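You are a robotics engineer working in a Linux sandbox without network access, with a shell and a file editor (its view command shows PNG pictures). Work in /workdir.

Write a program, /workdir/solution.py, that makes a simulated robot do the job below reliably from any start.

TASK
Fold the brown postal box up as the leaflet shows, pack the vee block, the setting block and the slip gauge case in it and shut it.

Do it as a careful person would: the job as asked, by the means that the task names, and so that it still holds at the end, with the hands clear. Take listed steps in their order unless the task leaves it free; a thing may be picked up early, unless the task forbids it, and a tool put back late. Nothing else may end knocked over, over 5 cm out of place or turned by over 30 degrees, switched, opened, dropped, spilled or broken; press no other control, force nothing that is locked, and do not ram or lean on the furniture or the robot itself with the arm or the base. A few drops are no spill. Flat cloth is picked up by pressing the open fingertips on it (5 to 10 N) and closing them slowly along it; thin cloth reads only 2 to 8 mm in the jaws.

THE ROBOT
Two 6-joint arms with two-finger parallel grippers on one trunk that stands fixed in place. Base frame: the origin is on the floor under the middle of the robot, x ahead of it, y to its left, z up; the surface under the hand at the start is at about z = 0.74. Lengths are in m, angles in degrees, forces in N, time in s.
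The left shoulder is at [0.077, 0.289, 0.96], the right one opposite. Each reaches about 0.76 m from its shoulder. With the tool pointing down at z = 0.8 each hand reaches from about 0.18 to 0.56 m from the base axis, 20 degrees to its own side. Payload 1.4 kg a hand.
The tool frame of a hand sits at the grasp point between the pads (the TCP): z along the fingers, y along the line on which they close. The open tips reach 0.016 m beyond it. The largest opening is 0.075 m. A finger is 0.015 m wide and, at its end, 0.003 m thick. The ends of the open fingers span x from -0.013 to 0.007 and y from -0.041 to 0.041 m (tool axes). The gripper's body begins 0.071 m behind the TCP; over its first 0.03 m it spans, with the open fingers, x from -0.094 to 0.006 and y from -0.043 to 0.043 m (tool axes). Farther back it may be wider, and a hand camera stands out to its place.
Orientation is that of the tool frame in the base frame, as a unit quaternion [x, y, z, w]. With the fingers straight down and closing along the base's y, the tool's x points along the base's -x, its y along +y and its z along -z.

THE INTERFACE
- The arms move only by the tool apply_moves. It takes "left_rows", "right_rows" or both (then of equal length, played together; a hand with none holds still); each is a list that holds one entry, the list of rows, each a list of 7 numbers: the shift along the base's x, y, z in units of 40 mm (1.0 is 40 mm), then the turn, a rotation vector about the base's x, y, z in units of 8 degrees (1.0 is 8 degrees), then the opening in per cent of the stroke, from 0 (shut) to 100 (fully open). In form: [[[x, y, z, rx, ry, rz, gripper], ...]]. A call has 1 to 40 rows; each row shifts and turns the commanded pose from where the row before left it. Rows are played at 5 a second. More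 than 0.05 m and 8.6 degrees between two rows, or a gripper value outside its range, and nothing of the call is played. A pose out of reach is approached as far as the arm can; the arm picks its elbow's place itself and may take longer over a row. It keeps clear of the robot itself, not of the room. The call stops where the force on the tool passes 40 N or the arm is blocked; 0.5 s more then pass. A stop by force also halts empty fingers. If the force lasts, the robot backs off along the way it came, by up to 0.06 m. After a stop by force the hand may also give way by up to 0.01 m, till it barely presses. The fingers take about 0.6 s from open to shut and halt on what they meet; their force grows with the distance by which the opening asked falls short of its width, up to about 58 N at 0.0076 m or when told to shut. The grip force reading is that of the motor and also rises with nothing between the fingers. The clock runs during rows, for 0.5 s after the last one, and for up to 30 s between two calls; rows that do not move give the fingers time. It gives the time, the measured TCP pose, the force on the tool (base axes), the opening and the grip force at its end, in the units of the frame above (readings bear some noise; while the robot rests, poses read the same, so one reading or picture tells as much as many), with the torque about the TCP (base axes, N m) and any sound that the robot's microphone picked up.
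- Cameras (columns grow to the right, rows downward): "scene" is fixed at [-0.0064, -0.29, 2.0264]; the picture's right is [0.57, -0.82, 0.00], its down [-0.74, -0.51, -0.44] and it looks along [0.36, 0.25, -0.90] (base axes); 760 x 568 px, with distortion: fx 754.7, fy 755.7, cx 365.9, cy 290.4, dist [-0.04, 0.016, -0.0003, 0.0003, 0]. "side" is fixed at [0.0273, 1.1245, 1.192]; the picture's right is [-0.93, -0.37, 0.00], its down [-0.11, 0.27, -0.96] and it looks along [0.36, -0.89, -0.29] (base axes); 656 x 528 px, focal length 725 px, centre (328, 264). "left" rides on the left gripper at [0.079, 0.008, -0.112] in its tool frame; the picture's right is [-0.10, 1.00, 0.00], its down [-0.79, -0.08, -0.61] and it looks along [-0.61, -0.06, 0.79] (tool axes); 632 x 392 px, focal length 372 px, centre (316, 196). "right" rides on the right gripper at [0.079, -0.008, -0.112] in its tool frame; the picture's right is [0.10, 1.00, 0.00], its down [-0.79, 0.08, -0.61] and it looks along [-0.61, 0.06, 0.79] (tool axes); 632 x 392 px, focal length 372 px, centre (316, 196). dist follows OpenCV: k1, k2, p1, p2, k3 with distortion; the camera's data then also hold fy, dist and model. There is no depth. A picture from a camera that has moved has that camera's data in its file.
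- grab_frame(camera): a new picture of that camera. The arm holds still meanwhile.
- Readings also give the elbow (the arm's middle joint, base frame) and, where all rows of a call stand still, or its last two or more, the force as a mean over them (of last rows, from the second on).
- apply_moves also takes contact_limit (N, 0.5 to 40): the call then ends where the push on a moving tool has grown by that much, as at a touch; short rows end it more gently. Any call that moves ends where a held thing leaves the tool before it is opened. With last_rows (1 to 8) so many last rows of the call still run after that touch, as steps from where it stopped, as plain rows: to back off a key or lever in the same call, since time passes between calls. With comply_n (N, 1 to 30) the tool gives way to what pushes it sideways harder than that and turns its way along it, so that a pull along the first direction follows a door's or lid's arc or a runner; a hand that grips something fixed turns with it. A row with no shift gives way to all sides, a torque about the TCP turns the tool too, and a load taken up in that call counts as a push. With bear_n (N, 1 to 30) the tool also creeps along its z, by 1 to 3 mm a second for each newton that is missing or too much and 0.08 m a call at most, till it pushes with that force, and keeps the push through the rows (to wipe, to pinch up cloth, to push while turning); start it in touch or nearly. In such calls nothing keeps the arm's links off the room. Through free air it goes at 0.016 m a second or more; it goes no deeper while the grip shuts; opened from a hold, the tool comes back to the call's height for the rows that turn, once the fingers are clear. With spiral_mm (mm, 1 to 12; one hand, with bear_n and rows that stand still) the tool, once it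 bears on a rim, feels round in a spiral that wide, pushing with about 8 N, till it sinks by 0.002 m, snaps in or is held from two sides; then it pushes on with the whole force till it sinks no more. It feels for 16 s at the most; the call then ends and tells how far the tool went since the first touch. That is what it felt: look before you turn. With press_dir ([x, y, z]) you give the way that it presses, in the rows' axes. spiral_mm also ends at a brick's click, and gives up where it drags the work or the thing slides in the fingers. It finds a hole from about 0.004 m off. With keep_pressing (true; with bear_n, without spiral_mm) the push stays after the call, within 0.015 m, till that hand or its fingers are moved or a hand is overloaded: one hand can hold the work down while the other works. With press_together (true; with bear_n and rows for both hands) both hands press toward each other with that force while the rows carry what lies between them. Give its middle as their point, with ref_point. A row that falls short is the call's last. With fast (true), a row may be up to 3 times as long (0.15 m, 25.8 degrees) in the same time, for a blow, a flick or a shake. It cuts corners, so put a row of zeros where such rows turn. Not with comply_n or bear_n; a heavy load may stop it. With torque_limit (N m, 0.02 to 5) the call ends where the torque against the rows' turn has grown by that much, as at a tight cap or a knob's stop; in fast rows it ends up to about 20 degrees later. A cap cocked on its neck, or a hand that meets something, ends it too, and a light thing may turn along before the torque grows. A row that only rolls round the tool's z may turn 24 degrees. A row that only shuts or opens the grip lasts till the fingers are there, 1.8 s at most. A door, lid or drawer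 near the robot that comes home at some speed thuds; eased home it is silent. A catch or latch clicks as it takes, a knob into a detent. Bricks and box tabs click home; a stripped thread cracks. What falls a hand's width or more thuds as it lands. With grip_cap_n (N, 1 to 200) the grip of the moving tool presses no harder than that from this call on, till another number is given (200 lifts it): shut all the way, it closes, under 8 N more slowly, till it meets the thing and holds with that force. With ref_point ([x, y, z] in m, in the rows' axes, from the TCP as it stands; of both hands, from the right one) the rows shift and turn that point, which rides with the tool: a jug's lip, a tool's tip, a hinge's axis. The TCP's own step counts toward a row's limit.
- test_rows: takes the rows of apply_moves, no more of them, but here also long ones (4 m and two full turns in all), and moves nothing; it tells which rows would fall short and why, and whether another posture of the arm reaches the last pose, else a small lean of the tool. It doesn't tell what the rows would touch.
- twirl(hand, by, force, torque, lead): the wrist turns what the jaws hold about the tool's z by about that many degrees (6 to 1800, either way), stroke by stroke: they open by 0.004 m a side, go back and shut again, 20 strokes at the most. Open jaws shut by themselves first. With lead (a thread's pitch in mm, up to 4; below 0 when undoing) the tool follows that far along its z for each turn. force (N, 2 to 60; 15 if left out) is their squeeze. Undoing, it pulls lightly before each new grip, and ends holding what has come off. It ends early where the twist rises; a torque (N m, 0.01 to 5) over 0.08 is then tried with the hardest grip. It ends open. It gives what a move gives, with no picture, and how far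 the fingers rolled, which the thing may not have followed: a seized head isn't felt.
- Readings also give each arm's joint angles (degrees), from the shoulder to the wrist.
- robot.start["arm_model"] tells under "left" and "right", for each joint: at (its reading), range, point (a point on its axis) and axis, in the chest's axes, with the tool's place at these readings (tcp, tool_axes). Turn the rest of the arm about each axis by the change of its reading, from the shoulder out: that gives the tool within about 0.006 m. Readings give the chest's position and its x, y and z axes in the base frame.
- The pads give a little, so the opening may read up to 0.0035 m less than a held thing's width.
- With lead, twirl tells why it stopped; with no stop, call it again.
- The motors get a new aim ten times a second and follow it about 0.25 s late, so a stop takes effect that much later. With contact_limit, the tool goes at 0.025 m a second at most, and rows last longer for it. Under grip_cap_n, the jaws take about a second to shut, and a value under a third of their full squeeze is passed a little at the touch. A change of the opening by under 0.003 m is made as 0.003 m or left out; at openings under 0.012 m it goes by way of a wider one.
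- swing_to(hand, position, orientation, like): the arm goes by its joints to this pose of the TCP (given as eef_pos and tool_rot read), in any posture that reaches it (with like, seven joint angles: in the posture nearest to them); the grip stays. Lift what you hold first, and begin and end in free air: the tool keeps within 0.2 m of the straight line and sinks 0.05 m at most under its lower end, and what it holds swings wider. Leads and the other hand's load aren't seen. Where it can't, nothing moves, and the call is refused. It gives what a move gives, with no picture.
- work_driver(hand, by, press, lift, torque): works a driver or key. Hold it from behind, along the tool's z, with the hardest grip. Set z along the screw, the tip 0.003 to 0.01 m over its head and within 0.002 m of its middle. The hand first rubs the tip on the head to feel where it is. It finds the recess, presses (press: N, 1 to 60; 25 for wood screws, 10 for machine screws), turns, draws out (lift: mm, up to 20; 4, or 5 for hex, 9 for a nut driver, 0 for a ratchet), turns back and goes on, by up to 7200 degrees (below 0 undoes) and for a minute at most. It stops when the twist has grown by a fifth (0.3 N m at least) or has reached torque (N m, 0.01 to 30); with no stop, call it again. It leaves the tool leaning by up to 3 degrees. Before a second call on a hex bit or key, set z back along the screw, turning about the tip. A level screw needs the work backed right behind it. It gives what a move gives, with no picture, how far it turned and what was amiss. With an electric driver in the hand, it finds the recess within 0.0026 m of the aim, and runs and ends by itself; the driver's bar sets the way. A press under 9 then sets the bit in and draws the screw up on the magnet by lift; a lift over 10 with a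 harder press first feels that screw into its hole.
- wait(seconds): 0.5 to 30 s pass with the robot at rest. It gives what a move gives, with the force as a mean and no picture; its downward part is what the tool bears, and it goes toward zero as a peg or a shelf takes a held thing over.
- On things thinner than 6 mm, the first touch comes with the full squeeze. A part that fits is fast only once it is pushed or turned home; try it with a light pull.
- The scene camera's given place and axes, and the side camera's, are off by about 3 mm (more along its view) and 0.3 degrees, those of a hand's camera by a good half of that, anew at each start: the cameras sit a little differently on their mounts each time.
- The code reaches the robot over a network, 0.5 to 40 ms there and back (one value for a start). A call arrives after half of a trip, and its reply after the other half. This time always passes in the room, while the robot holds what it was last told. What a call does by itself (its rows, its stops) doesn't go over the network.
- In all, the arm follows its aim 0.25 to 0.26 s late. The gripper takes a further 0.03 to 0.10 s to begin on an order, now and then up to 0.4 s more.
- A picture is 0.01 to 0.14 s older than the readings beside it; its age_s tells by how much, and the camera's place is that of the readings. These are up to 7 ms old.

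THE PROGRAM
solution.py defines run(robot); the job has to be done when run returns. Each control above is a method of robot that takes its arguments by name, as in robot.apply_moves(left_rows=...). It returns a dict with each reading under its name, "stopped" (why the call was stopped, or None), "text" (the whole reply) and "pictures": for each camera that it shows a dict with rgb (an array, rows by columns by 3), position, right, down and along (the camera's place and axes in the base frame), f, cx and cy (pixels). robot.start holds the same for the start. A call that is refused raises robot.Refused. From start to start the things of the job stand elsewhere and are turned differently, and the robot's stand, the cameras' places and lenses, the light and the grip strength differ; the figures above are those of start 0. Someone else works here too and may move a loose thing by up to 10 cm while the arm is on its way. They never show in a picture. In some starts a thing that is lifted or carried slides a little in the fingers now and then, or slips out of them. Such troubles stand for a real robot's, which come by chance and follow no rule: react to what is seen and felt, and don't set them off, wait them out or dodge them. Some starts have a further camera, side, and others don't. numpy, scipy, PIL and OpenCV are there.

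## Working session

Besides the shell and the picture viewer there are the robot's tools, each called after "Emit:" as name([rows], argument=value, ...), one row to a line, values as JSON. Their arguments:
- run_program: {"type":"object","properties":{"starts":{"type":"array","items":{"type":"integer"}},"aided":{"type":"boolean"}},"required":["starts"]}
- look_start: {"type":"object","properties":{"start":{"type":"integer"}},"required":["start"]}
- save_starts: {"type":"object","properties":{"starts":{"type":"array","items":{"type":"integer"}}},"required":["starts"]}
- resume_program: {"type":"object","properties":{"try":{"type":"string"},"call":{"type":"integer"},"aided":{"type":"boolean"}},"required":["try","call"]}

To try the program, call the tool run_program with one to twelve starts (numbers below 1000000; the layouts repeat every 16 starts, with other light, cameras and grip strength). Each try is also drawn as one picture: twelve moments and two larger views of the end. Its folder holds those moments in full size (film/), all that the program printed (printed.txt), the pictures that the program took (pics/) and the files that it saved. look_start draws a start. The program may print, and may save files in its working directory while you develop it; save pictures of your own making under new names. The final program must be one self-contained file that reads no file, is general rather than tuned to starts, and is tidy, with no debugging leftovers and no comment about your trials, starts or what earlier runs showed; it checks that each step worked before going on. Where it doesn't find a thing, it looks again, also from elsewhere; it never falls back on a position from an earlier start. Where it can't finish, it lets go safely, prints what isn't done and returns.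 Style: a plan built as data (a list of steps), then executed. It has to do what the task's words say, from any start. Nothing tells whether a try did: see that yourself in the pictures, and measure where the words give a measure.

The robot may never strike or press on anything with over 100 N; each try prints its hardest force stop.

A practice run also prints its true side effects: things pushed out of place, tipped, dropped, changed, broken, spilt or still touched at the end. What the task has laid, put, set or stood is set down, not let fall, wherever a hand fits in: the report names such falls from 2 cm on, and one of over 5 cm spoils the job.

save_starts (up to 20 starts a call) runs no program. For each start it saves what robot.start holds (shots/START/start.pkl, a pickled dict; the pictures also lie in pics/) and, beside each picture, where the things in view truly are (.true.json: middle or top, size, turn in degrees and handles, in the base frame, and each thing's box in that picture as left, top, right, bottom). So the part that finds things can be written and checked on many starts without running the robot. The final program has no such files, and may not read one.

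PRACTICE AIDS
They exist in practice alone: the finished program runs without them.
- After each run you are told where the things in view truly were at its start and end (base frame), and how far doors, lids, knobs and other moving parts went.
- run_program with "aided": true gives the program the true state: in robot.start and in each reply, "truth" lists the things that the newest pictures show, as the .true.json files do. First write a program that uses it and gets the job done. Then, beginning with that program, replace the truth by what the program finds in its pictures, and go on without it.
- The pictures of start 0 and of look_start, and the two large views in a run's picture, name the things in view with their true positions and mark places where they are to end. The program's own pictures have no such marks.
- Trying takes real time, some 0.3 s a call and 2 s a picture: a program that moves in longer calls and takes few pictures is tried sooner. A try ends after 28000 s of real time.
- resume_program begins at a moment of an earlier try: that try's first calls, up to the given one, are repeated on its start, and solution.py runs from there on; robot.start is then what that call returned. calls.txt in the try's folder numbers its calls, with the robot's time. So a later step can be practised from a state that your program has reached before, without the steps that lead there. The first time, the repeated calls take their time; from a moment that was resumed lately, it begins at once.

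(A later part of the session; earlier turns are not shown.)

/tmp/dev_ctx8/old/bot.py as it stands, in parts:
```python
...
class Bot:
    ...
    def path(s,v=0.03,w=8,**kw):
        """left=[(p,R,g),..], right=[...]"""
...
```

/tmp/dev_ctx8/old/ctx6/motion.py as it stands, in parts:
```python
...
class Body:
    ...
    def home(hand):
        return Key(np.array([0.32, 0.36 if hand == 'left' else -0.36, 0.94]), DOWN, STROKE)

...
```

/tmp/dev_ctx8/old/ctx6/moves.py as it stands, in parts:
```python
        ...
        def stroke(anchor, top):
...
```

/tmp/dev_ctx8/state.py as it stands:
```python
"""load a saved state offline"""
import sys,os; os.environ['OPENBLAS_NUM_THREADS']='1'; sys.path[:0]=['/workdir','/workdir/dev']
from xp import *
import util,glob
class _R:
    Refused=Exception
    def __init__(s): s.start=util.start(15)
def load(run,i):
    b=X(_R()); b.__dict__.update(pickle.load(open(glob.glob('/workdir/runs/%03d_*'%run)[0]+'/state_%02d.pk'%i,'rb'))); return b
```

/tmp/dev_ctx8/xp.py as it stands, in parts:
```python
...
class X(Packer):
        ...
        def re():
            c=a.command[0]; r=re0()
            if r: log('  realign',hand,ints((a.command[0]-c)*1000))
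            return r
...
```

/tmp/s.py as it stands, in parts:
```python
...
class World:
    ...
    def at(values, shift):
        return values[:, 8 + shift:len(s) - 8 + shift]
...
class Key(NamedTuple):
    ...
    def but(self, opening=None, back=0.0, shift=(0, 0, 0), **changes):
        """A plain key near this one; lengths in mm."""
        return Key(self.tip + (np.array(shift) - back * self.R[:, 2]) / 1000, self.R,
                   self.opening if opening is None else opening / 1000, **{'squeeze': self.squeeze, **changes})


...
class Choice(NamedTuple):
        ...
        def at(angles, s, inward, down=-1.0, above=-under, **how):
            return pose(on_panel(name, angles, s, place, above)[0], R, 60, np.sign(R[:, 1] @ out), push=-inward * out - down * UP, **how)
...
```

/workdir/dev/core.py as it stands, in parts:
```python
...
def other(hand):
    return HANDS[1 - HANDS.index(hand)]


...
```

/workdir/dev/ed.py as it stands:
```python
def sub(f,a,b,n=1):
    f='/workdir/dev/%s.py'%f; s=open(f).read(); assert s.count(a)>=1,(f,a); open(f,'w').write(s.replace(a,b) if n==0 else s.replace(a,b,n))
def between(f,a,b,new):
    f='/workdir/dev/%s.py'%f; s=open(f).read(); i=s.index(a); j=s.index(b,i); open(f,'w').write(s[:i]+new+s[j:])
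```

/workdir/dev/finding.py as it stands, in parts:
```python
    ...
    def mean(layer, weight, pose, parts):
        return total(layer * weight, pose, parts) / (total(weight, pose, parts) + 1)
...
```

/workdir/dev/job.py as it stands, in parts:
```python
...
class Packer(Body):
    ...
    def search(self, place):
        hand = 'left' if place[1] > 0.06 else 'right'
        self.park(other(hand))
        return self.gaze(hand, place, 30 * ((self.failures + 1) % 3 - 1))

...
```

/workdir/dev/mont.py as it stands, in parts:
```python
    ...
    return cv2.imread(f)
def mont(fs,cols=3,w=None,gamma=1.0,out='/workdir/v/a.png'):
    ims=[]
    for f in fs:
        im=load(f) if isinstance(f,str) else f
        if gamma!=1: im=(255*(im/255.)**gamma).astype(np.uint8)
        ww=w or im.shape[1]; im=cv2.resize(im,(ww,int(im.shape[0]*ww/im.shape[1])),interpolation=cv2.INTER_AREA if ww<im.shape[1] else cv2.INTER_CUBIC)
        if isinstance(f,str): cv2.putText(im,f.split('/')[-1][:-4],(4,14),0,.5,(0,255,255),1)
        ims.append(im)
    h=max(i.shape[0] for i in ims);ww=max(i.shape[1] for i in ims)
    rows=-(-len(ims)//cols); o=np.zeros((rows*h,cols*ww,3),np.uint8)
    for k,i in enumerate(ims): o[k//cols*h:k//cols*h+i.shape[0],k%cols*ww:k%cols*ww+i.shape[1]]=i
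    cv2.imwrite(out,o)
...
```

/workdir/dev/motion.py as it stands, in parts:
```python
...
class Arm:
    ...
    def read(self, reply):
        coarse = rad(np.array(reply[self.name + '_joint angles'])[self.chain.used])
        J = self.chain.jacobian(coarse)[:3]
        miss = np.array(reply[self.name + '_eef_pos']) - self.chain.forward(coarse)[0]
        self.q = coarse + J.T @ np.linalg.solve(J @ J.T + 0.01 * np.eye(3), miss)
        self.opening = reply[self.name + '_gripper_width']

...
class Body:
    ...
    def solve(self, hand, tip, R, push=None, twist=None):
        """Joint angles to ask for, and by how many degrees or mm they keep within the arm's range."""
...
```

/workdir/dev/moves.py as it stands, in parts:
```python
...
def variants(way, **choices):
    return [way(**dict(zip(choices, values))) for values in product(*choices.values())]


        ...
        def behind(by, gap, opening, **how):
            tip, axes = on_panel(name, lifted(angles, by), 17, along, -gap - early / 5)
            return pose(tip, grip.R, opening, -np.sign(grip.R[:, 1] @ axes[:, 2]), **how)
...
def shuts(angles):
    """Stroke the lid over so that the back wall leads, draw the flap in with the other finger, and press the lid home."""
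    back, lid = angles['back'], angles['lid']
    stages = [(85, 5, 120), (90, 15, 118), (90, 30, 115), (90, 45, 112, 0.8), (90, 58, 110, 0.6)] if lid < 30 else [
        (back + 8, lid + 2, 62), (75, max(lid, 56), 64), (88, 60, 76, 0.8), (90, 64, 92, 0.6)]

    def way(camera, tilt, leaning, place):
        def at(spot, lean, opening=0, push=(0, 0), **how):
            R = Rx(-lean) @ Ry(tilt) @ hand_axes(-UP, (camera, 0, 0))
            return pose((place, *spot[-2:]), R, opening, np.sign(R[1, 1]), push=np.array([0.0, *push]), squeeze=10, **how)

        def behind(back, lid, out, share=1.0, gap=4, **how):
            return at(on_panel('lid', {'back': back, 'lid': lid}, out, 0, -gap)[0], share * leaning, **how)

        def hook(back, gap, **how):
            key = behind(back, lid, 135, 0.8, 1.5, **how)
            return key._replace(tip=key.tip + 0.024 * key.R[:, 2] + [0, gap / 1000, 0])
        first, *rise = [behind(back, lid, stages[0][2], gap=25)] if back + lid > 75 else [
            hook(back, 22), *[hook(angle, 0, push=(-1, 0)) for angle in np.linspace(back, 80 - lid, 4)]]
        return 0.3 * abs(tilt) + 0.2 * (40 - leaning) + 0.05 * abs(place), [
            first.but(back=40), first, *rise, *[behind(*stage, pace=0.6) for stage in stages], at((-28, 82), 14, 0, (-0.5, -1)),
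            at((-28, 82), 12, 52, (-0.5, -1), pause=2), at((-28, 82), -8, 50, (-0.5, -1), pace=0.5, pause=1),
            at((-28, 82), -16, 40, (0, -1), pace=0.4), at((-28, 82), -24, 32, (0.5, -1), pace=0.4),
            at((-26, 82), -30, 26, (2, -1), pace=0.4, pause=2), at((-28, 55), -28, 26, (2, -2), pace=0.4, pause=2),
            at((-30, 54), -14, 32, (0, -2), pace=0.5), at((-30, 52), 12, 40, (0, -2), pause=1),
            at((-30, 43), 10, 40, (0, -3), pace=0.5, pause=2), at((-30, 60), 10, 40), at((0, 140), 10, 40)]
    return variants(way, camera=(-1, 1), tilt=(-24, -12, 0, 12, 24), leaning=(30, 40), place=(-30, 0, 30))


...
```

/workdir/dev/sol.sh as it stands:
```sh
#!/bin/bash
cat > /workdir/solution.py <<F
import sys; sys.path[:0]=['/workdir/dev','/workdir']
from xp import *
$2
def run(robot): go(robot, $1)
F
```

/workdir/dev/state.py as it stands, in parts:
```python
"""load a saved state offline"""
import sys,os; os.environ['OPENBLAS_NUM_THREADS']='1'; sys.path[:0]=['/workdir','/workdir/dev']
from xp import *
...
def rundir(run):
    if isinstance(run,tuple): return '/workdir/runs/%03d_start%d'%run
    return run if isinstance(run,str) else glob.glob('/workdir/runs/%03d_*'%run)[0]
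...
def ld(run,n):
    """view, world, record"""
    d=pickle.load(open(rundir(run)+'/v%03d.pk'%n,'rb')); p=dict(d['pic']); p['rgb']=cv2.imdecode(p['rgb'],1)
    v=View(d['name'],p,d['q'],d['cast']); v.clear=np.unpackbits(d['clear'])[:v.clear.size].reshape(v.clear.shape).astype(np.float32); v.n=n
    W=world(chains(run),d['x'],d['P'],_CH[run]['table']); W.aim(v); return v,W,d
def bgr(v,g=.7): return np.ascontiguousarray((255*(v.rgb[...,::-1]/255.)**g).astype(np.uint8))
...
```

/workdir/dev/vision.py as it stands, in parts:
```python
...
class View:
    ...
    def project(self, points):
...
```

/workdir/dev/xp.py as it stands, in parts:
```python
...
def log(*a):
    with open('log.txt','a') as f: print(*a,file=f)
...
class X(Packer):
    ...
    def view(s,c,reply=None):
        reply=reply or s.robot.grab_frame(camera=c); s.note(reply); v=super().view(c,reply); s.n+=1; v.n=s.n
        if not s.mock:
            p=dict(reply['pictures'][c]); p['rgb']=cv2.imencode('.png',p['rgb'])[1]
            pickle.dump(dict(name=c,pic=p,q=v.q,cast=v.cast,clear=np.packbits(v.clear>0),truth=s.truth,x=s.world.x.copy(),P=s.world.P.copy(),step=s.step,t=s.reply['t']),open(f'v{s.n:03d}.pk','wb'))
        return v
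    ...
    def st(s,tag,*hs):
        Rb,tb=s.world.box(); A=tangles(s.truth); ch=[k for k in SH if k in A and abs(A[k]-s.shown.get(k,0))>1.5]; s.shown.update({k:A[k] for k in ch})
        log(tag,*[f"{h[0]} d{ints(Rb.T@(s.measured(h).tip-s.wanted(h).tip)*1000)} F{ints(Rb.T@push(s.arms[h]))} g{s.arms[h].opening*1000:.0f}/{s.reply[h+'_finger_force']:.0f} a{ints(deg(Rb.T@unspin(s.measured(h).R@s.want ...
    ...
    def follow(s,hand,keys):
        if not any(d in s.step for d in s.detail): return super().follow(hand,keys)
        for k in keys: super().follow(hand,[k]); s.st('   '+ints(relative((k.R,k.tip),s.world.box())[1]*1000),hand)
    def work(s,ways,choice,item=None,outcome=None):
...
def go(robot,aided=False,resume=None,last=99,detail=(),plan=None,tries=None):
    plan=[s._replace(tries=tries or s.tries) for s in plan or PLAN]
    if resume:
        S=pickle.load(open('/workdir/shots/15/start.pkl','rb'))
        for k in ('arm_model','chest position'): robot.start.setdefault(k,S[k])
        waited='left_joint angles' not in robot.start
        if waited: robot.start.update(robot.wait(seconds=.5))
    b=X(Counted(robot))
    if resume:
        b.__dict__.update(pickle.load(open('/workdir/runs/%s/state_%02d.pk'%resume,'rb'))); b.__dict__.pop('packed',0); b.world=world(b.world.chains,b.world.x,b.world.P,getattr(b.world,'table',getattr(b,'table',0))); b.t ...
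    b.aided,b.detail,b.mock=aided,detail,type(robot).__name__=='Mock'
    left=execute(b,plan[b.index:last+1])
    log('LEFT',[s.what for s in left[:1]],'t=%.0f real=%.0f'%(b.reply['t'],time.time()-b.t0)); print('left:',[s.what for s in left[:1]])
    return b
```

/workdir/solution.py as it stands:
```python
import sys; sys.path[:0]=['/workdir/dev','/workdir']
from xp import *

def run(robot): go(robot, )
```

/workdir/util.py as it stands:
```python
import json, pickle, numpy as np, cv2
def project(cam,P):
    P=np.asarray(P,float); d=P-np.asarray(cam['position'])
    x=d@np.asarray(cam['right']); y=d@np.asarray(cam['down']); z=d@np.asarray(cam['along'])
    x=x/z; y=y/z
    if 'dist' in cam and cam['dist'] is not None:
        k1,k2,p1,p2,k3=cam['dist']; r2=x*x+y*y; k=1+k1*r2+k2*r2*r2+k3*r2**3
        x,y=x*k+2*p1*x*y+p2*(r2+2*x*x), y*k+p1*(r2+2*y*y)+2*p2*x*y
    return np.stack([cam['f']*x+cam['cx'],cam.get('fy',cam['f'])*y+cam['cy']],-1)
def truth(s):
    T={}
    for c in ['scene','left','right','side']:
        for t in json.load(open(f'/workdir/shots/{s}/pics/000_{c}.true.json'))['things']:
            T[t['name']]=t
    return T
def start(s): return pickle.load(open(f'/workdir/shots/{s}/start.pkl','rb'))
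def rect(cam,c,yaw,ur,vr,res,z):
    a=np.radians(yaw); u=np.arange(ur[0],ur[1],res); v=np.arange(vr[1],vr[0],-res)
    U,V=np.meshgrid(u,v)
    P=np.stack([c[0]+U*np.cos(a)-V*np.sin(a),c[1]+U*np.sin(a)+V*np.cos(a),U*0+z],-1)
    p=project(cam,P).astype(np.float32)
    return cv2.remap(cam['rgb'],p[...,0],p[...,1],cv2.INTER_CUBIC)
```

```bash
cd /workdir && python3 - <<'E'
import sys; sys.path.insert(0,'dev')
from ed import *
sub('xp',"""        for k in keys: super().follow(hand,[k]); s.st(""","""        for k in keys: super().follow(hand,[k]); FILM and s.view(other(hand)); s.st(""")
sub('xp',"FINE=[]\n","FINE=[]; FILM=[]\n")
sub('xp',"""    if resume:
        S=pickle""","""    if isinstance(resume,list): resume=min(resume,key=lambda r:abs(float(re.search(r'(?m)^%d .* t=(\\S+)'%r[1],open('/workdir/runs/%s/log.txt'%r[0]).read())[1])-robot.start['t']))
    if resume:
        S=pickle""")
E
grep -m1 "^33 " runs/160_start{21,26,29}/log.txt runs/159_start20/log.txt; dev/sol.sh "resume=[('160_start29',33),('160_start26',33),('160_start21',33),('159_start20',33)], detail=('shut',), tries=1" "FILM.append(1)"
```

```text
runs/160_start21/log.txt:33 shut the lid  t=1227.6 call=535 real=2887
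runs/160_start26/log.txt:33 shut the lid  t=1227.6 call=518 real=2891
runs/160_start29/log.txt:33 shut the lid  t=1175.9 call=489 real=2786
runs/159_start20/log.txt:33 shut the lid  t=1703.4 call=578 real=4821
```

Emit:
resume_program(try="160_start29", call=489, aided=true)

```text
start 29: the program ran to its end; ended at 1221 s after 55 calls; force stops 0; side effects: none; picture: runs/161_start29/film.png
truly, at the start (base frame, m): brown postal box middle [0.387, 0.067, 0.741], turned -58.0 degrees; vee block middle [0.435, -0.087, 0.752], turned -70.0 degrees; brown postal box inside top [0.389, 0.067, 0.743], turned -58.0 degrees; setting block middle [0.521, -0.191, 0.75], turned 27.0 degrees; slip gauge case middle [0.309, -0.175, 0.751], turned -102.0 degrees; brown postal box right front ear middle [0.363, -0.067, 0.741], turned to 0.0 degrees (shut 90.0, open 0.0); brown postal box left side middle [0.334, 0.152, 0.741], turned to 0.0 degrees (shut 90.0, open 0.0); brown postal box left front ear middle [0.257, 0.103, 0.741], turned to 0.0 degrees (shut 90.0, open 0.0); brown postal box right side middle [0.441, -0.019, 0.741], turned to 0.0 degrees (shut 90.0, open 0.0); brown postal box inner wall middle [0.273, -0.005, 0.741], turned to 0.0 degrees (shut 90.0, open 0.0); brown postal box front wall middle [0.31, 0.019, 0.741], turned to -0.0 degrees (shut 90.0, open 0.0); brown postal box wall top middle [0.291, 0.007, 0.741], turned to 0.0 degrees (shut 90.0, open 0.0); brown postal box left back ear middle [0.411, 0.199, 0.741], turned to 0.0 degrees (shut 90.0, open 0.0); brown postal box back wall middle [0.465, 0.114, 0.741], turned to -0.0 degrees (shut 90.0, open 0.0); brown postal box right back ear middle [0.517, 0.029, 0.741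], turned to 0.0 degrees (shut 90.0, open 0.0); brown postal box left lid wing middle [0.491, 0.238, 0.741], turned to 0.0 degrees (shut 90.0, open 0.0)
truly, at the end (base frame, m): brown postal box middle [0.399, 0.076, 0.741], turned -13.0 degrees; vee block middle [0.431, 0.038, 0.755], turned -103.0 degrees; brown postal box inside top [0.399, 0.078, 0.743], turned -13.0 degrees; setting block middle [0.363, 0.054, 0.753], turned -13.0 degrees; slip gauge case middle [0.398, 0.118, 0.754], turned -14.0 degrees; brown postal box left back ear middle [0.356, 0.156, 0.759], turned to 89.4 degrees (shut 90.0, open 0.0); brown postal box back wall middle [0.415, 0.147, 0.761], turned to 86.9 degrees (shut 90.0, open 0.0); brown postal box left lid wing middle [0.324, 0.099, 0.762], turned to 89.0 degrees (shut 90.0, open 0.0); brown postal box left side middle [0.32, 0.094, 0.761], turned to 92.0 degrees (shut 90.0, open 0.0); brown postal box right back ear middle [0.472, 0.13, 0.76], turned to 89.3 degrees (shut 90.0, open 0.0); brown postal box lid middle [0.4, 0.083, 0.776], turned to 95.9 degrees (shut 90.0, open 0.0); brown postal box wall top middle [0.383, 0.01, 0.779], turned to 90.2 degrees (shut 90.0, open 0.0); brown postal box front wall middle [0.383, 0.006, 0.761], turned to 89.2 degrees (shut 90.0, open 0.0); brown postal box left front ear middle [0.328, 0.022, 0.759], turned to 89.5 degrees (shut 90.0, open 0.0); brown postal box inner wall middle [0.384, 0.013, 0.761], turned to 88.7 degrees (shut 90.0, open 0.0); brown postal box right front ear middle [0.44, -0.003, 0.76], turned to 89.5 degrees (shut 90.0, open 0.0)
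truly, parts that move: brown postal box right front ear turns from 90 (shut) to 0 (open) degrees: 0 at the start, -27.2 to 93.2 on the way, 89.5 at the end; brown postal box left side turns from 90 (shut) to 0 (open) degrees: 0 at the start, 0 to 148.8 on the way, 92 at the end; brown postal box left front ear turns from 90 (shut) to 0 (open) degrees: 0 at the start, -33.9 to 93.2 on the way, 89.5 at the end; brown postal box right side turns from 90 (shut) to 0 (open) degrees: 0 at the start, 0 to 148 on the way, 90.6 at the end; brown postal box inner wall turns from 90 (shut) to 0 (open) degrees: 0 at the start, 0 to 113.5 on the way, 88.7 at the end; brown postal box front wall turns from 90 (shut) to 0 (open) degrees: -0 at the start, -0.1 to 90.8 on the way, 89.2 at the end; brown postal box wall top turns from 90 (shut) to 0 (open) degrees: 0 at the start, 0 to 98 on the way, 90.2 at the end; brown postal box left back ear turns from 90 (shut) to 0 (open) degrees: 0 at the start, -29.6 to 90.1 on the way, 89.4 at the end
left: []
```

```bash
cd /workdir; cut -c1-150 runs/161_start29/log.txt | sed -E 's/ a\([^)]*\)//'; cat > dev/film.py <<'E'
import sys; sys.path.insert(0,'/workdir/dev')
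from state import *
run=int(sys.argv[1]); F=sorted(glob.glob(rundir(run)+'/v*.pk'))[eval('slice(%s)'%sys.argv[2])]; I=[]
for f in F:
    v,W,d=ld(run,int(f[-6:-3])); p=v.project(put(W.box(),np.array(list(product((-.085,.085),(-.085,.08),(0,.09))))))
    c=(p.min(0)+p.max(0))/2; size=np.array([400,330]); s=max((p.max(0)-p.min(0))/size)
    M=np.array([[1/s,0,size[0]/2-c[0]/s],[0,1/s,size[1]/2-c[1]/s]]); im=cv2.warpAffine(bgr(v),M,tuple(size),flags=cv2.INTER_CUBIC); cv2.putText(im,f[-6:-3],(5,18),0,.6,(0,0,255),2); I.append(im)
I+=[0*I[0]]*(-len(I)%4); cv2.imwrite('/workdir/v/a.png',np.vstack([np.hstack(I[i:i+4]) for i in range(0,len(I),4)]))
E
python3 dev/film.py 161 "-16,-4"
```

```text
33 shut the lid  t=1177.2 call=489 real=0
  Fold.do.ways left room 18 merit 111 (joints) #9 (400,73,-12)
   (-33,246,111) l d(2,1,-2) F(0,0,1) g0/37 box(-2,1,1) s-=92 s+=91 fe-=90 fe+=90 be-=87 be+=85 fr=89 tp=90 in=89 bk=34 fl=58 w-=90 w+=95
   (-25,225,78) l d(-4,-1,-2) F(0,0,1) g0/38 box(-2,1,1) 
   (-25,203,78) l d(-4,-5,1) F(0,0,0) g0/38 box(-2,1,1) bk=37 lid=2
   (-25,173,112) l d(-2,-4,-0) F(0,0,1) g0/38 box(-2,1,1) be+=87 bk=50 lid=4
   (-25,135,137) l d(-3,-5,-1) F(0,1,1) g0/37 box(-2,1,1) bk=64 lid=6
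   (-25,92,151) l d(-2,-2,-0) F(0,0,0) g0/38 box(-2,1,1) be-=89 be+=89 bk=79 lid=8
   (-30,79,159) l d(0,5,-4) F(0,-1,1) g0/38 box(-2,1,1) bk=82
   (-30,45,155) l d(-1,2,-2) F(1,-1,0) g0/37 box(-2,1,1) bk=91 lid=13
   (-30,17,141) l d(-2,3,-2) F(0,-1,0) g0/37 box(-2,1,1) lid=28
   (-30,-5,122) l d(-2,0,-0) F(0,1,-0) g0/38 box(-2,1,1) lid=44
   (-30,-20,101) l d(-2,-1,1) F(0,0,-0) g0/38 box(-2,1,1) lid=56
   (-30,-28,82) l d(-1,-4,-0) F(0,1,-0) g0/37 box(-2,1,1) lid=68
   (-30,-53,87) l d(-1,3,-3) F(0,-1,0) g52/0 box(-2,1,1) 
   (-30,-53,79) l d(-1,-1,-2) F(0,0,0) g49/0 box(-2,1,1) 
   (-30,-47,76) l d(-2,-3,-3) F(0,1,-0) g39/0 box(-2,1,1) lid=71 fl=66
   (-30,-43,75) l d(-2,-6,-3) F(1,2,-0) g33/1 box(-2,1,1) lid=74 fl=73
   (-30,-37,76) l d(-1,-5,-2) F(1,3,-1) g27/1 box(-2,1,1) lid=78 fl=87
   (-30,-39,49) l d(-1,-5,-2) F(0,2,-2) g26/1 box(-1,2,-0) lid=88 fl=89
   (-30,-46,50) l d(-1,3,-3) F(0,0,-1) g32/0 box(-1,2,-0) 
   (-30,-50,56) l d(-6,9,-4) F(1,-2,-2) g38/0 box(-1,2,-0) bk=86 lid=90
   (-30,-50,46) l d(-7,7,-7) F(0,0,-1) g38/0 box(-1,2,-0) lid=96 fl=83
   (-30,-50,63) l d(3,-1,3) F(0,0,-1) g38/0 box(-1,2,-0) 
   (-30,-20,143) l d(2,0,-1) F(0,1,1) g38/0 box(-1,2,-0) 
    => i195 box(1,0,-0) be+=89 bk=87 lid=96 fl=83 peak 8 | err fl-18
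LEFT [] t=1221 real=137
```

View /workdir/v/a.png

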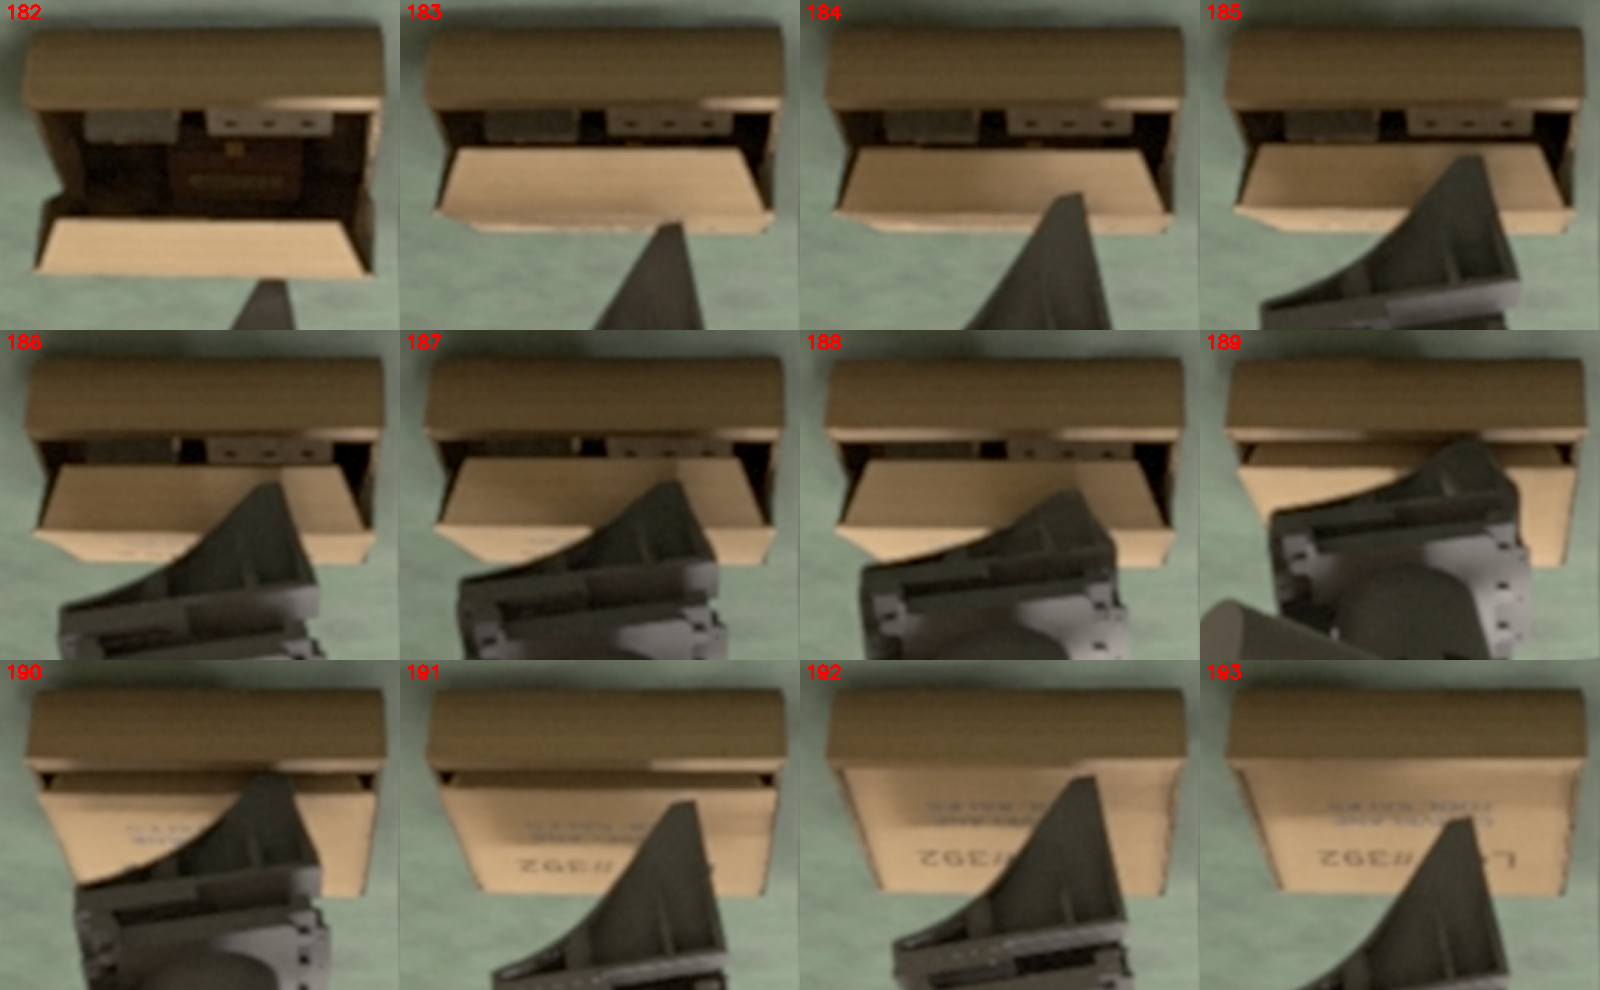

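```bash
cd /workdir && cat > dev/sim2d.py <<'E'
"""planar quasi-static model of the shutting stroke. keys: (v,z of inner finger, lean, opening, push_v, push_z). returns flap clearance at entry"""
import numpy as np, itertools
rad=np.radians; dot=lambda a,b:(a*b.conj()).real
def sim(strokes,cases,steps=260):
    K=np.array(strokes,float)[:,None]; dv,dz,rest,mu,ft=np.array(cases,float).T; S=(len(K),len(dv)); Z=np.zeros(S)
    th=np.stack([Z+rad(90),Z+rad(58),Z+rad(rest)]); mx=np.stack([Z+90,Z+58,Z+(rest+7)/.6]); r=np.stack([Z+rad(42),Z+rad(23),Z+rad(rest-5)]); My=np.array([187,177,172.])[:,None,None]
    L=[38,133.3,29.5]; x=Z+0; fr=0*th; fx=Z+0; T=np.zeros((5,*S)); h=None; out=Z+np.nan; info=np.zeros((4,*S)); near=Z+99
    for i in range(K.shape[2]-1):
      for s in np.arange(steps)/steps:
        k=K[:,:,i]*(1-s)+K[:,:,i+1]*s; up=np.exp(1j*rad(90-k[...,2])); y=-1j*up; g=k[...,3]
        goal=k[...,0]+dv+1j*(k[...,1]+dz)-y*g/2
        if h is None: h=goal+Z+8j; pg=goal
        h=h+goal-pg; pg=goal
        for it in range(3):
            d=np.exp(1j*np.cumsum(th,0)); P=[71.5+x+1.5j]
            for j in range(3): P.append(P[-1]+L[j]*d[j])
            A,B=h+y*(g/2+1.5)+1.5*up,h-y*(g/2+1.5)+1.5*up
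            H=np.zeros((*S,6,6)); Q=np.zeros((*S,6)); kk=My/rad(12+.4*mx)
            Q[...,1:4]=np.moveaxis(-kk*(th-r)-fr,0,-1); Q[...,1]-=2e4*np.maximum(th[0]-rad(90.7),0)+1500*np.minimum(th[0]-rad(84),0)
            F=.25*(goal-h).real+k[...,4]+1j*(.35*(goal-h).imag+k[...,5]); Q[...,4],Q[...,5]=F.real,F.imag; Q[...,0]=-fx; down=Z+0; Js=[]
            for c,(p,a,u,n_,body,sg) in enumerate(((A,P[1],d[1],L[1],1,-1),(B,P[2],d[2],L[2],2,-1),(P[2],B,up,70,1,1),(P[3],B,up,70,2,1),(P[2],A,up,70,1,1))):
                e=p-a-u*np.clip(dot(p-a,u),0 if sg<0 else 1,n_); N=10*np.maximum(3-abs(e),0); n=sg*e/abs(e); on=N>0
                J=np.stack([Z+1+0j]+[1j*(p-P[j])*(j<=body) for j in range(3)]+[Z-1+0j,Z-1j],-1); Jn,Jt=dot(J,n[...,None]),dot(J,1j*n[...,None])
                T[c]=np.clip(T[c],-mu*N,mu*N); Q+=Jn*N[...,None]+Jt*T[c][...,None]; down-=(n*N+1j*n*T[c]).imag; Js.append(Jt)
                H+=(abs(e)<3.05)[...,None,None]*(10*Jn[...,None]*Jn[...,None,:]+2*Jt[...,None]*Jt[...,None,:])
            H+=np.diag([3,4000,2500,1200,.5,.5]); H[...,1,1]+=2e4*(th[0]>rad(90.6))
            dq=np.linalg.solve(H,Q[...,None])[...,0]
            if it==0 and (i or s): dA,dB=A-pA,B-pB
            else: dA=dB=0*A
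            for c,m in enumerate((dA,dB,dB,dB,dA)): T[c]-=2*((Js[c]*dq).sum(-1)+Js[c][...,4]*m.real+Js[c][...,5]*m.imag)
            x+=dq[...,0]; dth=np.moveaxis(dq[...,1:4],-1,0); th+=dth; dh=dq[...,4]+1j*dq[...,5]; h=h+dh; pA,pB=A+dh,B+dh
            lim=ft*(8+down); fx=np.clip(fx+3*dq[...,0],-lim,lim); fr=np.clip(fr+900*dth,-kk*rad(5),kk*rad(5))
            mx=np.maximum(mx,np.degrees(th)); w=rad(12+.4*np.degrees(abs(th))); r=np.clip(r,th-w,th+w)
        new=np.isnan(out)&(P[3].imag<42); out[new]=(P[3].real-x-1.5+63.3)[new]; info[:,new]=np.array([*np.degrees(th),x])[:,new]
    return out,info
CASES=list(itertools.product((-5,0,5),(-6,-2,2),(58,65),(.65,),(.3,)))
HEAD=[(-20,101,14,52,0,0),(-28,82,12,52,-.5,-1)]
OLD=HEAD+[(-28,82,-8,50,-.5,-1),(-28,82,-16,40,0,-1),(-28,82,-24,32,.5,-1),(-26,82,-30,26,2,-1),(-27,68,-29,26,2,-1.5),(-28,55,-28,26,2,-2)]
if __name__=='__main__':
    np.set_printoptions(precision=0,suppress=True,linewidth=200)
    o,I=sim([OLD],CASES); print(o[0].reshape(9,2).T); print(I[:,0,::2])
E
time python3 dev/sim2d.py
```

```text
[[nan nan nan nan nan nan nan nan nan]
 [nan nan nan nan nan nan nan nan nan]]
[[0. 0. 0. 0. 0. 0. 0. 0. 0.]
 [0. 0. 0. 0. 0. 0. 0. 0. 0.]
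 [0. 0. 0. 0. 0. 0. 0. 0. 0.]
 [0. 0. 0. 0. 0. 0. 0. 0. 0.]]
real	0m2.703s
user	0m2.738s
sys	0m0.040s
```

```bash
cd /workdir && python3 - <<'E'
import sys; sys.path.insert(0,'dev')
from ed import *
sub('sim2d',"""Q[...,None])[...,0]
""","""Q[...,None])[...,0]; dq/=np.maximum(np.abs(dq)@[1,140,130,30,1,1]/.9,1)[...,None]
""")
sub('sim2d',"h=goal+Z+8j","h=goal+Z+0j")
sub('sim2d',"Z+rad(58),Z+rad(rest)","Z+rad(64),Z+rad(rest)")
E
time python3 dev/sim2d.py
```

```text
[[-6. -7. -8. -3. -4. -5.  1. -0. -2.]
 [-1. -2. -3.  3.  2.  2. 13. 12.  9.]]
[[82. 82. 81. 82. 81. 81. 81. 81. 81.]
 [86. 86. 87. 85. 86. 86. 85. 85. 85.]
 [73. 71. 68. 79. 77. 74. 87. 85. 82.]
 [ 3.  4.  4.  6.  7.  7.  9.  9. 10.]]
real	0m2.603s
user	0m2.666s
sys	0m0.015s
```

```bash
cd /workdir && cat > /tmp/opt.py <<'E'
import sys,os; os.environ['OPENBLAS_NUM_THREADS']='1'; sys.path.insert(0,'/workdir/dev')
from sim2d import *
np.set_printoptions(precision=1,suppress=True,linewidth=200)
C=[(dv,dz,57,mu,.3) for dv,dz in ((-5,-6),(-5,3),(5,-6),(5,3),(0,-2)) for mu in (.5,.8)]
def go(seed):
    g=np.random.default_rng(seed)
    m=np.array([(-22,80,-8,58,-.5,-1),(-22,80,-16,46,0,-1),(-23,79,-22,36,.5,-1),(-25,70,-27,28,1,-1.5),(-28,55,-30,24,1,-2)],float); sd=np.tile([5,4,5,5,0,0.],(5,1))
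    for it in range(9):
        e=g.normal(size=(60,5,6)); e=.6*e+.8*g.normal(size=(60,1,6)); X=m+sd*e; X[0]=m; X[...,2]=np.maximum(X[...,2],-30); X[:,-1,1]=55
        o,I=sim([HEAD+list(x) for x in X],C,150); o=np.nan_to_num(o,nan=-20); o=np.minimum(o,16)-np.maximum(I[2]-108,0)-.3*np.maximum(abs(I[3])-8,0)
        sc=-2*np.log(np.exp(-o/2).mean(1)); top=np.argsort(-sc)[:10]; m=X[top].mean(0); sd=.6*sd+.4*X[top].std(0)
    o,I=sim([HEAD+list(m)],C); return m,o,I[:,0]
from multiprocessing import get_context
print(sim([OLD],C)[0])
with get_context('fork').Pool(2) as p:
    for m,o,I in p.map(go,(0,1)): print(m[:,:4]); print(o); print(I.round())
E
time python3 /tmp/opt.py
```

```text
[[-7.5 -4.6 -7.5 -7.2 -7.4  8.  -7.5  6.  -7.4 -1.7]]
[[-21.8  79.8  -4.9  55. ]
 [-18.8  79.  -15.8  44.7]
 [-16.7  80.9 -22.6  40.7]
 [-19.   71.4 -29.1  32.1]
 [-22.5  55.  -29.4  28.7]]
[[-4.7  1.3 -1.4  0.2 -0.9 12.2 12.7 10.4 -1.3  5.9]]
[[ 82.  82.  82.  82.  82.  82.  82.  81.  82.  82.]
 [ 86.  84.  85.  84.  85.  84.  84.  85.  85.  84.]
 [ 76.  89.  83.  87.  83. 109. 111. 105.  83.  97.]
 [  3.   1.   1.   1.  10.   1.   1.   1.   5.   1.]]
[[-17.7  77.   -5.6  58.8]
 [-13.9  79.5 -14.1  47.5]
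 [-19.6  78.8 -23.9  41.4]
 [-17.6  67.  -28.9  30.6]
 [-24.   55.  -27.3  32.8]]
[[-5.1  3.1 -1.4  3.1 -2.3 16.  14.5 12.1  3.1 10.6]]
[[ 82.  82.  82.  83.  82.  83.  83.  83.  81.  83.]
 [ 86.  84.  85.  83.  85.  84.  83.  83.  85.  83.]
 [ 75.  93.  83.  93.  81. 118. 116. 111.  91. 108.]
 [  3.   1.   1.   1.  10.   1.   1.   1.   4.   1.]]
real	0m47.140s
user	1m21.883s
sys	0m8.540s
```

```bash
cd /workdir && cat > /tmp/c.py <<'E'
import sys,os; os.environ['OPENBLAS_NUM_THREADS']='1'; sys.path.insert(0,'/workdir/dev')
from sim2d import *
np.set_printoptions(precision=0,suppress=True,linewidth=200)
C=[(dv,dz,57,.65,.3) for dv in (-5,0,5) for dz in (-7,-2,3)]+[(0,-2,50,.65,.3),(0,-2,65,.65,.3),(0,-2,57,.4,.3),(5,-2,65,.8,.35)]
def S(*k,p=(-.5,0,.5,1,1)): return [HEAD[0],(*k[0][:2],12,k[0][3],-.5,-1)]+[(*a,pv,pz) for a,pv,pz in zip(k,p,(-1,-1,-1,-1.5,-2))]
X={'A':S((-16,78,-8,62),(-16,78,-16,50),(-16,78,-22,41),(-20,66,-30,28),(-24,55,-30,26)),
'A2':S((-16,78,-8,62),(-16,78,-16,50),(-16,78,-22,41),(-20,66,-30,28),(-24,55,-30,26),p=(-.5,0,1.5,2.5,2)),
'A3':S((-16,78,-8,62),(-16,78,-20,50),(-16,78,-30,41),(-20,66,-30,28),(-24,55,-30,26)),
'A4':S((-16,78,-8,62),(-16,78,-16,50),(-16,78,-20,41),(-20,66,-24,28),(-24,55,-24,26)),
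'B':S((-8,75,-6,70),(-8,75,-12,58),(-8,75,-17,49),(-16,65,-28,31),(-22,55,-30,26)),
'C':S((-16,78,-8,62),(-16,78,-16,50),(-16,78,-22,41),(-22,66,-30,22),(-26,55,-30,20)),
'D':S((-20,79,-8,58),(-20,79,-16,47),(-20,79,-24,38),(-21,66,-30,26),(-24,55,-30,26)),
'E':S((-16,82,-8,60),(-16,82,-16,48),(-14,82,-22,41),(-18,66,-30,28),(-24,55,-30,26)),
'F':S((-12,77,-8,66),(-12,77,-16,54),(-12,77,-22,46),(-17,66,-30,31),(-22,55,-30,28)),
}
o,I=sim([OLD],C); print('old',o[0].round().astype(int),'fl',I[2,0].max().round(),'x',I[3,0].max().round())
o,I=sim(list(X.values()),C)
for i,k in enumerate(X): print('%-3s'%k,np.nan_to_num(o[i],nan=-99).round().astype(int),'fl',I[2,i].max().round(),'x',I[3,i].max().round())
E
python3 /tmp/c.py
```

```text
old [ -7  -8  -8  -5  -5  -6   0  -1  -3 -11   2  -7  15] fl 114.0 x 13.0
A   [  2 -99 -99  19  18  17 -99 -99 -99  18  18  19 -99] fl 131.0 x 1.0
A2  [ 14  13 -99  21  19  18 -99 -99 -99  19  20 -99 -99] fl 128.0 x 1.0
A3  [ 10 -99 -99  19  18  17 -99 -99 -99  18  18  19 -99] fl 128.0 x 0.0
A4  [ -2 -99 -99  18  16  14 -99 -99 -99  16  17  -1 -99] fl 124.0 x 4.0
B   [-99 -99 -99 -99 -99 -99 -99 -99 -99 -99 -99 -99 -99] fl 0.0 x 0.0
C   [  2 -99 -99  20 -99 -99 -99 -99 -99 -99 -99 -99 -99] fl 131.0 x 3.0
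D   [ -5   0 -99   4  15 -99  18  21 -99 -99  15   0  20] fl 129.0 x 5.0
E   [  8 -99 -99  19  17  15 -99 -99 -99  17  17  19  21] fl 130.0 x 1.0
F   [ 14  14  13  20  19 -99 -99 -99 -99  20  19 -99 -99] fl 130.0 x 0.0
```

```bash
cd /workdir && sed -i 's/    return out,info/    info[2]=np.degrees(r[2])+5; info[3]=x; return out,info/' dev/sim2d.py && cat > /tmp/opt.py <<'E'
import sys,os; os.environ['OPENBLAS_NUM_THREADS']='1'; sys.path.insert(0,'/workdir/dev')
from sim2d import *
np.set_printoptions(precision=1,suppress=True,linewidth=200)
C=[(dv,dz,57,mu,.3) for dv,dz in ((-5,-7),(-5,3),(5,-7),(5,3),(0,-2)) for mu in (.55,.8)]+[(3,0,65,.8,.35),(-3,0,54,.65,.27)]
END=[(-28,50,-14,36,0,-2)]
full=lambda x:[HEAD[0],(*x[0][:2],12,x[0][3],-.5,-1)]+list(x)+END
def go(seed):
    g=np.random.default_rng(seed)
    m=np.array([(-15,78,-8,62,-.5,-1),(-15,78,-16,50,0,-1),(-15,78,-22,43,1.5,-1),(-18,66,-28,33,2,-1.5),(-22,55,-28,32,2,-2)],float); sd=np.tile([3,3,3,3,.5,0.],(5,1))
    for it in range(16):
        e=g.normal(size=(70,5,6)); e=.6*e+.8*g.normal(size=(70,1,6)); X=m+sd*e; X[0]=m; X[...,2]=np.maximum(X[...,2],-28); X[:,-1,1]=55; X[:,1:3,:2]=X[:,:1,:2]; X[:,0,3]=76+X[:,0,0]
        o,I=sim([full(x) for x in X],C,150); o=np.nan_to_num(o,nan=0); o=np.minimum(o,12)-np.maximum(I[2]-66,0)-.3*np.maximum(abs(I[3])-8,0)
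        sc=-3*np.log(np.exp(-o/3).mean(1)); top=np.argsort(-sc)[:12]; m=X[top].mean(0); sd=.7*sd+.3*X[top].std(0)
    o,I=sim([full(m)],C); return m,o,I[:,0]
from multiprocessing import get_context
print(sim([OLD],C)[0])
with get_context('fork').Pool(2) as p:
    for m,o,I in p.map(go,(0,1)): print(m[:,:5]); print(o); print(I[2:].round())
E
time python3 /tmp/opt.py
```

```text
[[ -7.8  -4.3  -7.8  -7.2  -7.    8.4  -6.9   6.   -7.8  -1.7  10.5 -10.5]]
[[-10.   78.   -6.6  66.    0.1]
 [-10.   78.   -9.1  52.9   1.9]
 [-10.   78.  -15.   45.5   3.1]
 [-14.4  68.  -25.   36.8   3.5]
 [-16.8  55.  -25.4  37.5   3.6]]
[[14.5 12.5 11.2  8.  16.4 19.6 15.9 13.3 16.7 15.  15.7 13. ]]
[[65. 63. 62. 60. 64. 68. 68. 66. 67. 65. 66. 63.]
 [-0. -0. -0. -0.  3. -0. -0. -0.  0. -0. -0. -0.]]
[[ -9.   77.8  -6.1  67.   -0.2]
 [ -9.   77.8 -12.3  49.8   0.6]
 [ -9.   77.8 -20.6  40.9   2.1]
 [-10.8  67.5 -24.7  36.1   2.5]
 [-15.9  55.  -26.1  36.1   2.6]]
[[14.6 12.2 10.8  7.2 15.1 20.7 16.4 13.7 17.3 15.2 16.4 13. ]]
[[65. 63. 63. 60. 62. 70. 69. 67. 67. 66. 67. 64.]
 [-0. -0. -0. -0.  3. -0. -0. -0.  0. -0. -0. -0.]]
real	2m8.428s
user	3m37.457s
sys	0m33.314s
```

```bash
cd /workdir && cat > /tmp/c.py <<'E'
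import sys,os; os.environ['OPENBLAS_NUM_THREADS']='1'; sys.path.insert(0,'/workdir/dev')
from sim2d import *
np.set_printoptions(precision=0,suppress=True,linewidth=200)
C=[(dv,dz,57,.65,.3) for dv in (-7,0,7) for dz in (-8,-2,4)]+[(0,-2,48,.65,.3),(0,-2,65,.65,.3),(0,-2,57,.4,.3),(5,-2,60,1,.35)]
def S(*k): return [HEAD[0],(*k[0][:2],12,k[0][3],-.5,-1)]+[(*a,pz) for a,pz in zip(k,(-1,-1,-1,-1.5,-2))]+[(-28,50,-14,38,0,-2)]
X={'%d %d %.1f'%(a,g,p):S((-10,78,-6,66,0),(-10,78,-11,54,p/2),(-10,78,-17,a,p),(-13,68,-25,g,p),(-17,55,-26,g,p)) for a,g,p in ((45,37,3),(45,39,3),(45,41,3),(48,39,3),(48,41,3),(48,43,3),(45,39,2),(45,41,4))}
o,I=sim(list(X.values()),C)
for i,k in enumerate(X): print('%-3s'%k,np.nan_to_num(o[i],nan=-99).round().astype(int),'rest',I[2,i,[4,7,12]].round(),'x',I[3,i].max().round())
E
python3 /tmp/c.py
```

```text
45 37 3.0 [11 10  8 17 16 12  6 10 14 15 16 18 16] rest [66. 58. 66.] x 14.0
45 39 3.0 [ 9  8  3 15 13 10  4  8 13 13 14 16 13] rest [63. 57. 63.] x 14.0
45 41 3.0 [  7   5 -99  13  11   7   2   6  12  11  12  13  11] rest [60. 57. 62.] x 14.0
48 39 3.0 [ 9  8  3 15 13 10  0  4 13 13 14 16 13] rest [63. 57. 63.] x 16.0
48 41 3.0 [  7   5 -99  13  11   7  -1   2  12  11  12  13  11] rest [60. 57. 62.] x 17.0
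48 43 3.0 [  5   3 -99  11   8   5  -3   1  11   8  10  11   9] rest [58. 57. 60.] x 17.0
45 39 2.0 [  7   6 -99  14  12   9   3   8  13  12  13  15  12] rest [62. 57. 63.] x 10.0
45 41 4.0 [  9   7 -99  14  12   9   2   6  13  12  13  14  12] rest [61. 57. 62.] x 18.0
```

```bash
cd /workdir && python3 - <<'E'
import sys; sys.path.insert(0,'dev')
from ed import *
between('moves',"""            first.but(back=40), first, *rise, *[behind(*stage, pace=0.6) for stage in stages]""","""    return variants(way, camera=(-1, 1), tilt=(-24, -12, 0, 12, 24), leaning=(30, 40)""",
"""            first.but(back=40), first, *rise, *[behind(*stage, pace=0.6) for stage in stages], at((-10, 78), 14, 0, (-0.5, -1)),
            at((-10, 78), 12, 66, (-0.5, -1), pause=2), at((-10, 78), -6, 66, (0, -1), pace=0.5, pause=1),
            at((-10, 78), -11, 54, (1, -1), pace=0.3), at((-10, 78), -17, 45, (2.5, -1), pace=0.3, pause=2),
            at((-13, 68), -25, 39, (2.5, -1.5), pace=0.3), at((-17, 55), -26, 39, (2.5, -2), pace=0.4, pause=2),
            at((-22, 50), -14, 43, (1, -2), pace=0.5), at((-24, 51), 12, 48, (0, -2), pause=1),
            at((-24, 43), 10, 48, (0, -3.5), pace=0.5, pause=2), at((-24, 60), 10, 48), at((0, 140), 10, 48)]
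""")
sub('moves','''"""Stroke the lid over so that the back wall leads, draw the flap in with the other finger, and press the lid home."""''','''"""Stroke the lid over so that the back wall leads, nip the flap in with the other finger, and press the lid home."""''')
E
```

```text
(no output)
```

Emit:
resume_program(try="160_start29", call=489, aided=true)

```text
start 29: the program ran to its end; ended at 1224 s after 61 calls; force stops 0; side effects: none; picture: runs/162_start29/film.png
truly, at the start (base frame, m): brown postal box middle [0.387, 0.067, 0.741], turned -58.0 degrees; vee block middle [0.435, -0.087, 0.752], turned -70.0 degrees; brown postal box inside top [0.389, 0.067, 0.743], turned -58.0 degrees; setting block middle [0.521, -0.191, 0.75], turned 27.0 degrees; slip gauge case middle [0.309, -0.175, 0.751], turned -102.0 degrees; brown postal box right front ear middle [0.363, -0.067, 0.741], turned to 0.0 degrees (shut 90.0, open 0.0); brown postal box left side middle [0.334, 0.152, 0.741], turned to 0.0 degrees (shut 90.0, open 0.0); brown postal box left front ear middle [0.257, 0.103, 0.741], turned to 0.0 degrees (shut 90.0, open 0.0); brown postal box right side middle [0.441, -0.019, 0.741], turned to 0.0 degrees (shut 90.0, open 0.0); brown postal box inner wall middle [0.273, -0.005, 0.741], turned to 0.0 degrees (shut 90.0, open 0.0); brown postal box front wall middle [0.31, 0.019, 0.741], turned to -0.0 degrees (shut 90.0, open 0.0); brown postal box wall top middle [0.291, 0.007, 0.741], turned to 0.0 degrees (shut 90.0, open 0.0); brown postal box left back ear middle [0.411, 0.199, 0.741], turned to 0.0 degrees (shut 90.0, open 0.0); brown postal box back wall middle [0.465, 0.114, 0.741], turned to -0.0 degrees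 (shut 90.0, open 0.0); brown postal box right back ear middle [0.517, 0.029, 0.741], turned to 0.0 degrees (shut 90.0, open 0.0); brown postal box left lid wing middle [0.491, 0.238, 0.741], turned to 0.0 degrees (shut 90.0, open 0.0)
truly, at the end (base frame, m): brown postal box middle [0.398, 0.075, 0.741], turned -12.0 degrees; vee block middle [0.431, 0.037, 0.755], turned -103.0 degrees; brown postal box inside top [0.399, 0.077, 0.743], turned -12.0 degrees; setting block middle [0.363, 0.053, 0.753], turned -13.0 degrees; slip gauge case middle [0.398, 0.117, 0.754], turned -13.0 degrees; brown postal box left back ear middle [0.355, 0.155, 0.759], turned to 89.4 degrees (shut 90.0, open 0.0); brown postal box back wall middle [0.414, 0.146, 0.761], turned to 86.8 degrees (shut 90.0, open 0.0); brown postal box left lid wing middle [0.324, 0.097, 0.763], turned to 89.5 degrees (shut 90.0, open 0.0); brown postal box left side middle [0.319, 0.093, 0.761], turned to 92.0 degrees (shut 90.0, open 0.0); brown postal box right back ear middle [0.471, 0.129, 0.76], turned to 89.3 degrees (shut 90.0, open 0.0); brown postal box lid middle [0.4, 0.082, 0.777], turned to 95.1 degrees (shut 90.0, open 0.0); brown postal box wall top middle [0.384, 0.008, 0.779], turned to 90.2 degrees (shut 90.0, open 0.0); brown postal box front wall middle [0.383, 0.005, 0.761], turned to 89.2 degrees (shut 90.0, open 0.0); brown postal box inner wall middle [0.385, 0.012, 0.761], turned to 88.7 degrees (shut 90.0, open 0.0); brown postal box lid flap middle [0.385, 0.016, 0.76], turned to 84.2 degrees (shut 90.0, open 0.0); brown postal box right lid wing middle [0.474, 0.064, 0.763], turned to 93.4 degrees (shut 90.0, open 0.0)
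truly, parts that move: brown postal box right front ear turns from 90 (shut) to 0 (open) degrees: 0 at the start, 0 to 0 on the way, 0 at the end; brown postal box left side turns from 90 (shut) to 0 (open) degrees: 0 at the start, 0 to 92 on the way, 92 at the end; brown postal box left front ear turns from 90 (shut) to 0 (open) degrees: 0 at the start, 0 to 0 on the way, 0 at the end; brown postal box right side turns from 90 (shut) to 0 (open) degrees: 0 at the start, 0 to 90.6 on the way, 90.6 at the end; brown postal box inner wall turns from 90 (shut) to 0 (open) degrees: 0 at the start, 0 to 88.7 on the way, 88.7 at the end; brown postal box front wall turns from 90 (shut) to 0 (open) degrees: -0 at the start, -0 to 89.2 on the way, 89.2 at the end; brown postal box wall top turns from 90 (shut) to 0 (open) degrees: 0 at the start, 0 to 90.2 on the way, 90.2 at the end; brown postal box left back ear turns from 90 (shut) to 0 (open) degrees: 0 at the start, 0 to 90.1 on the way, 89.4 at the end
left: []
```

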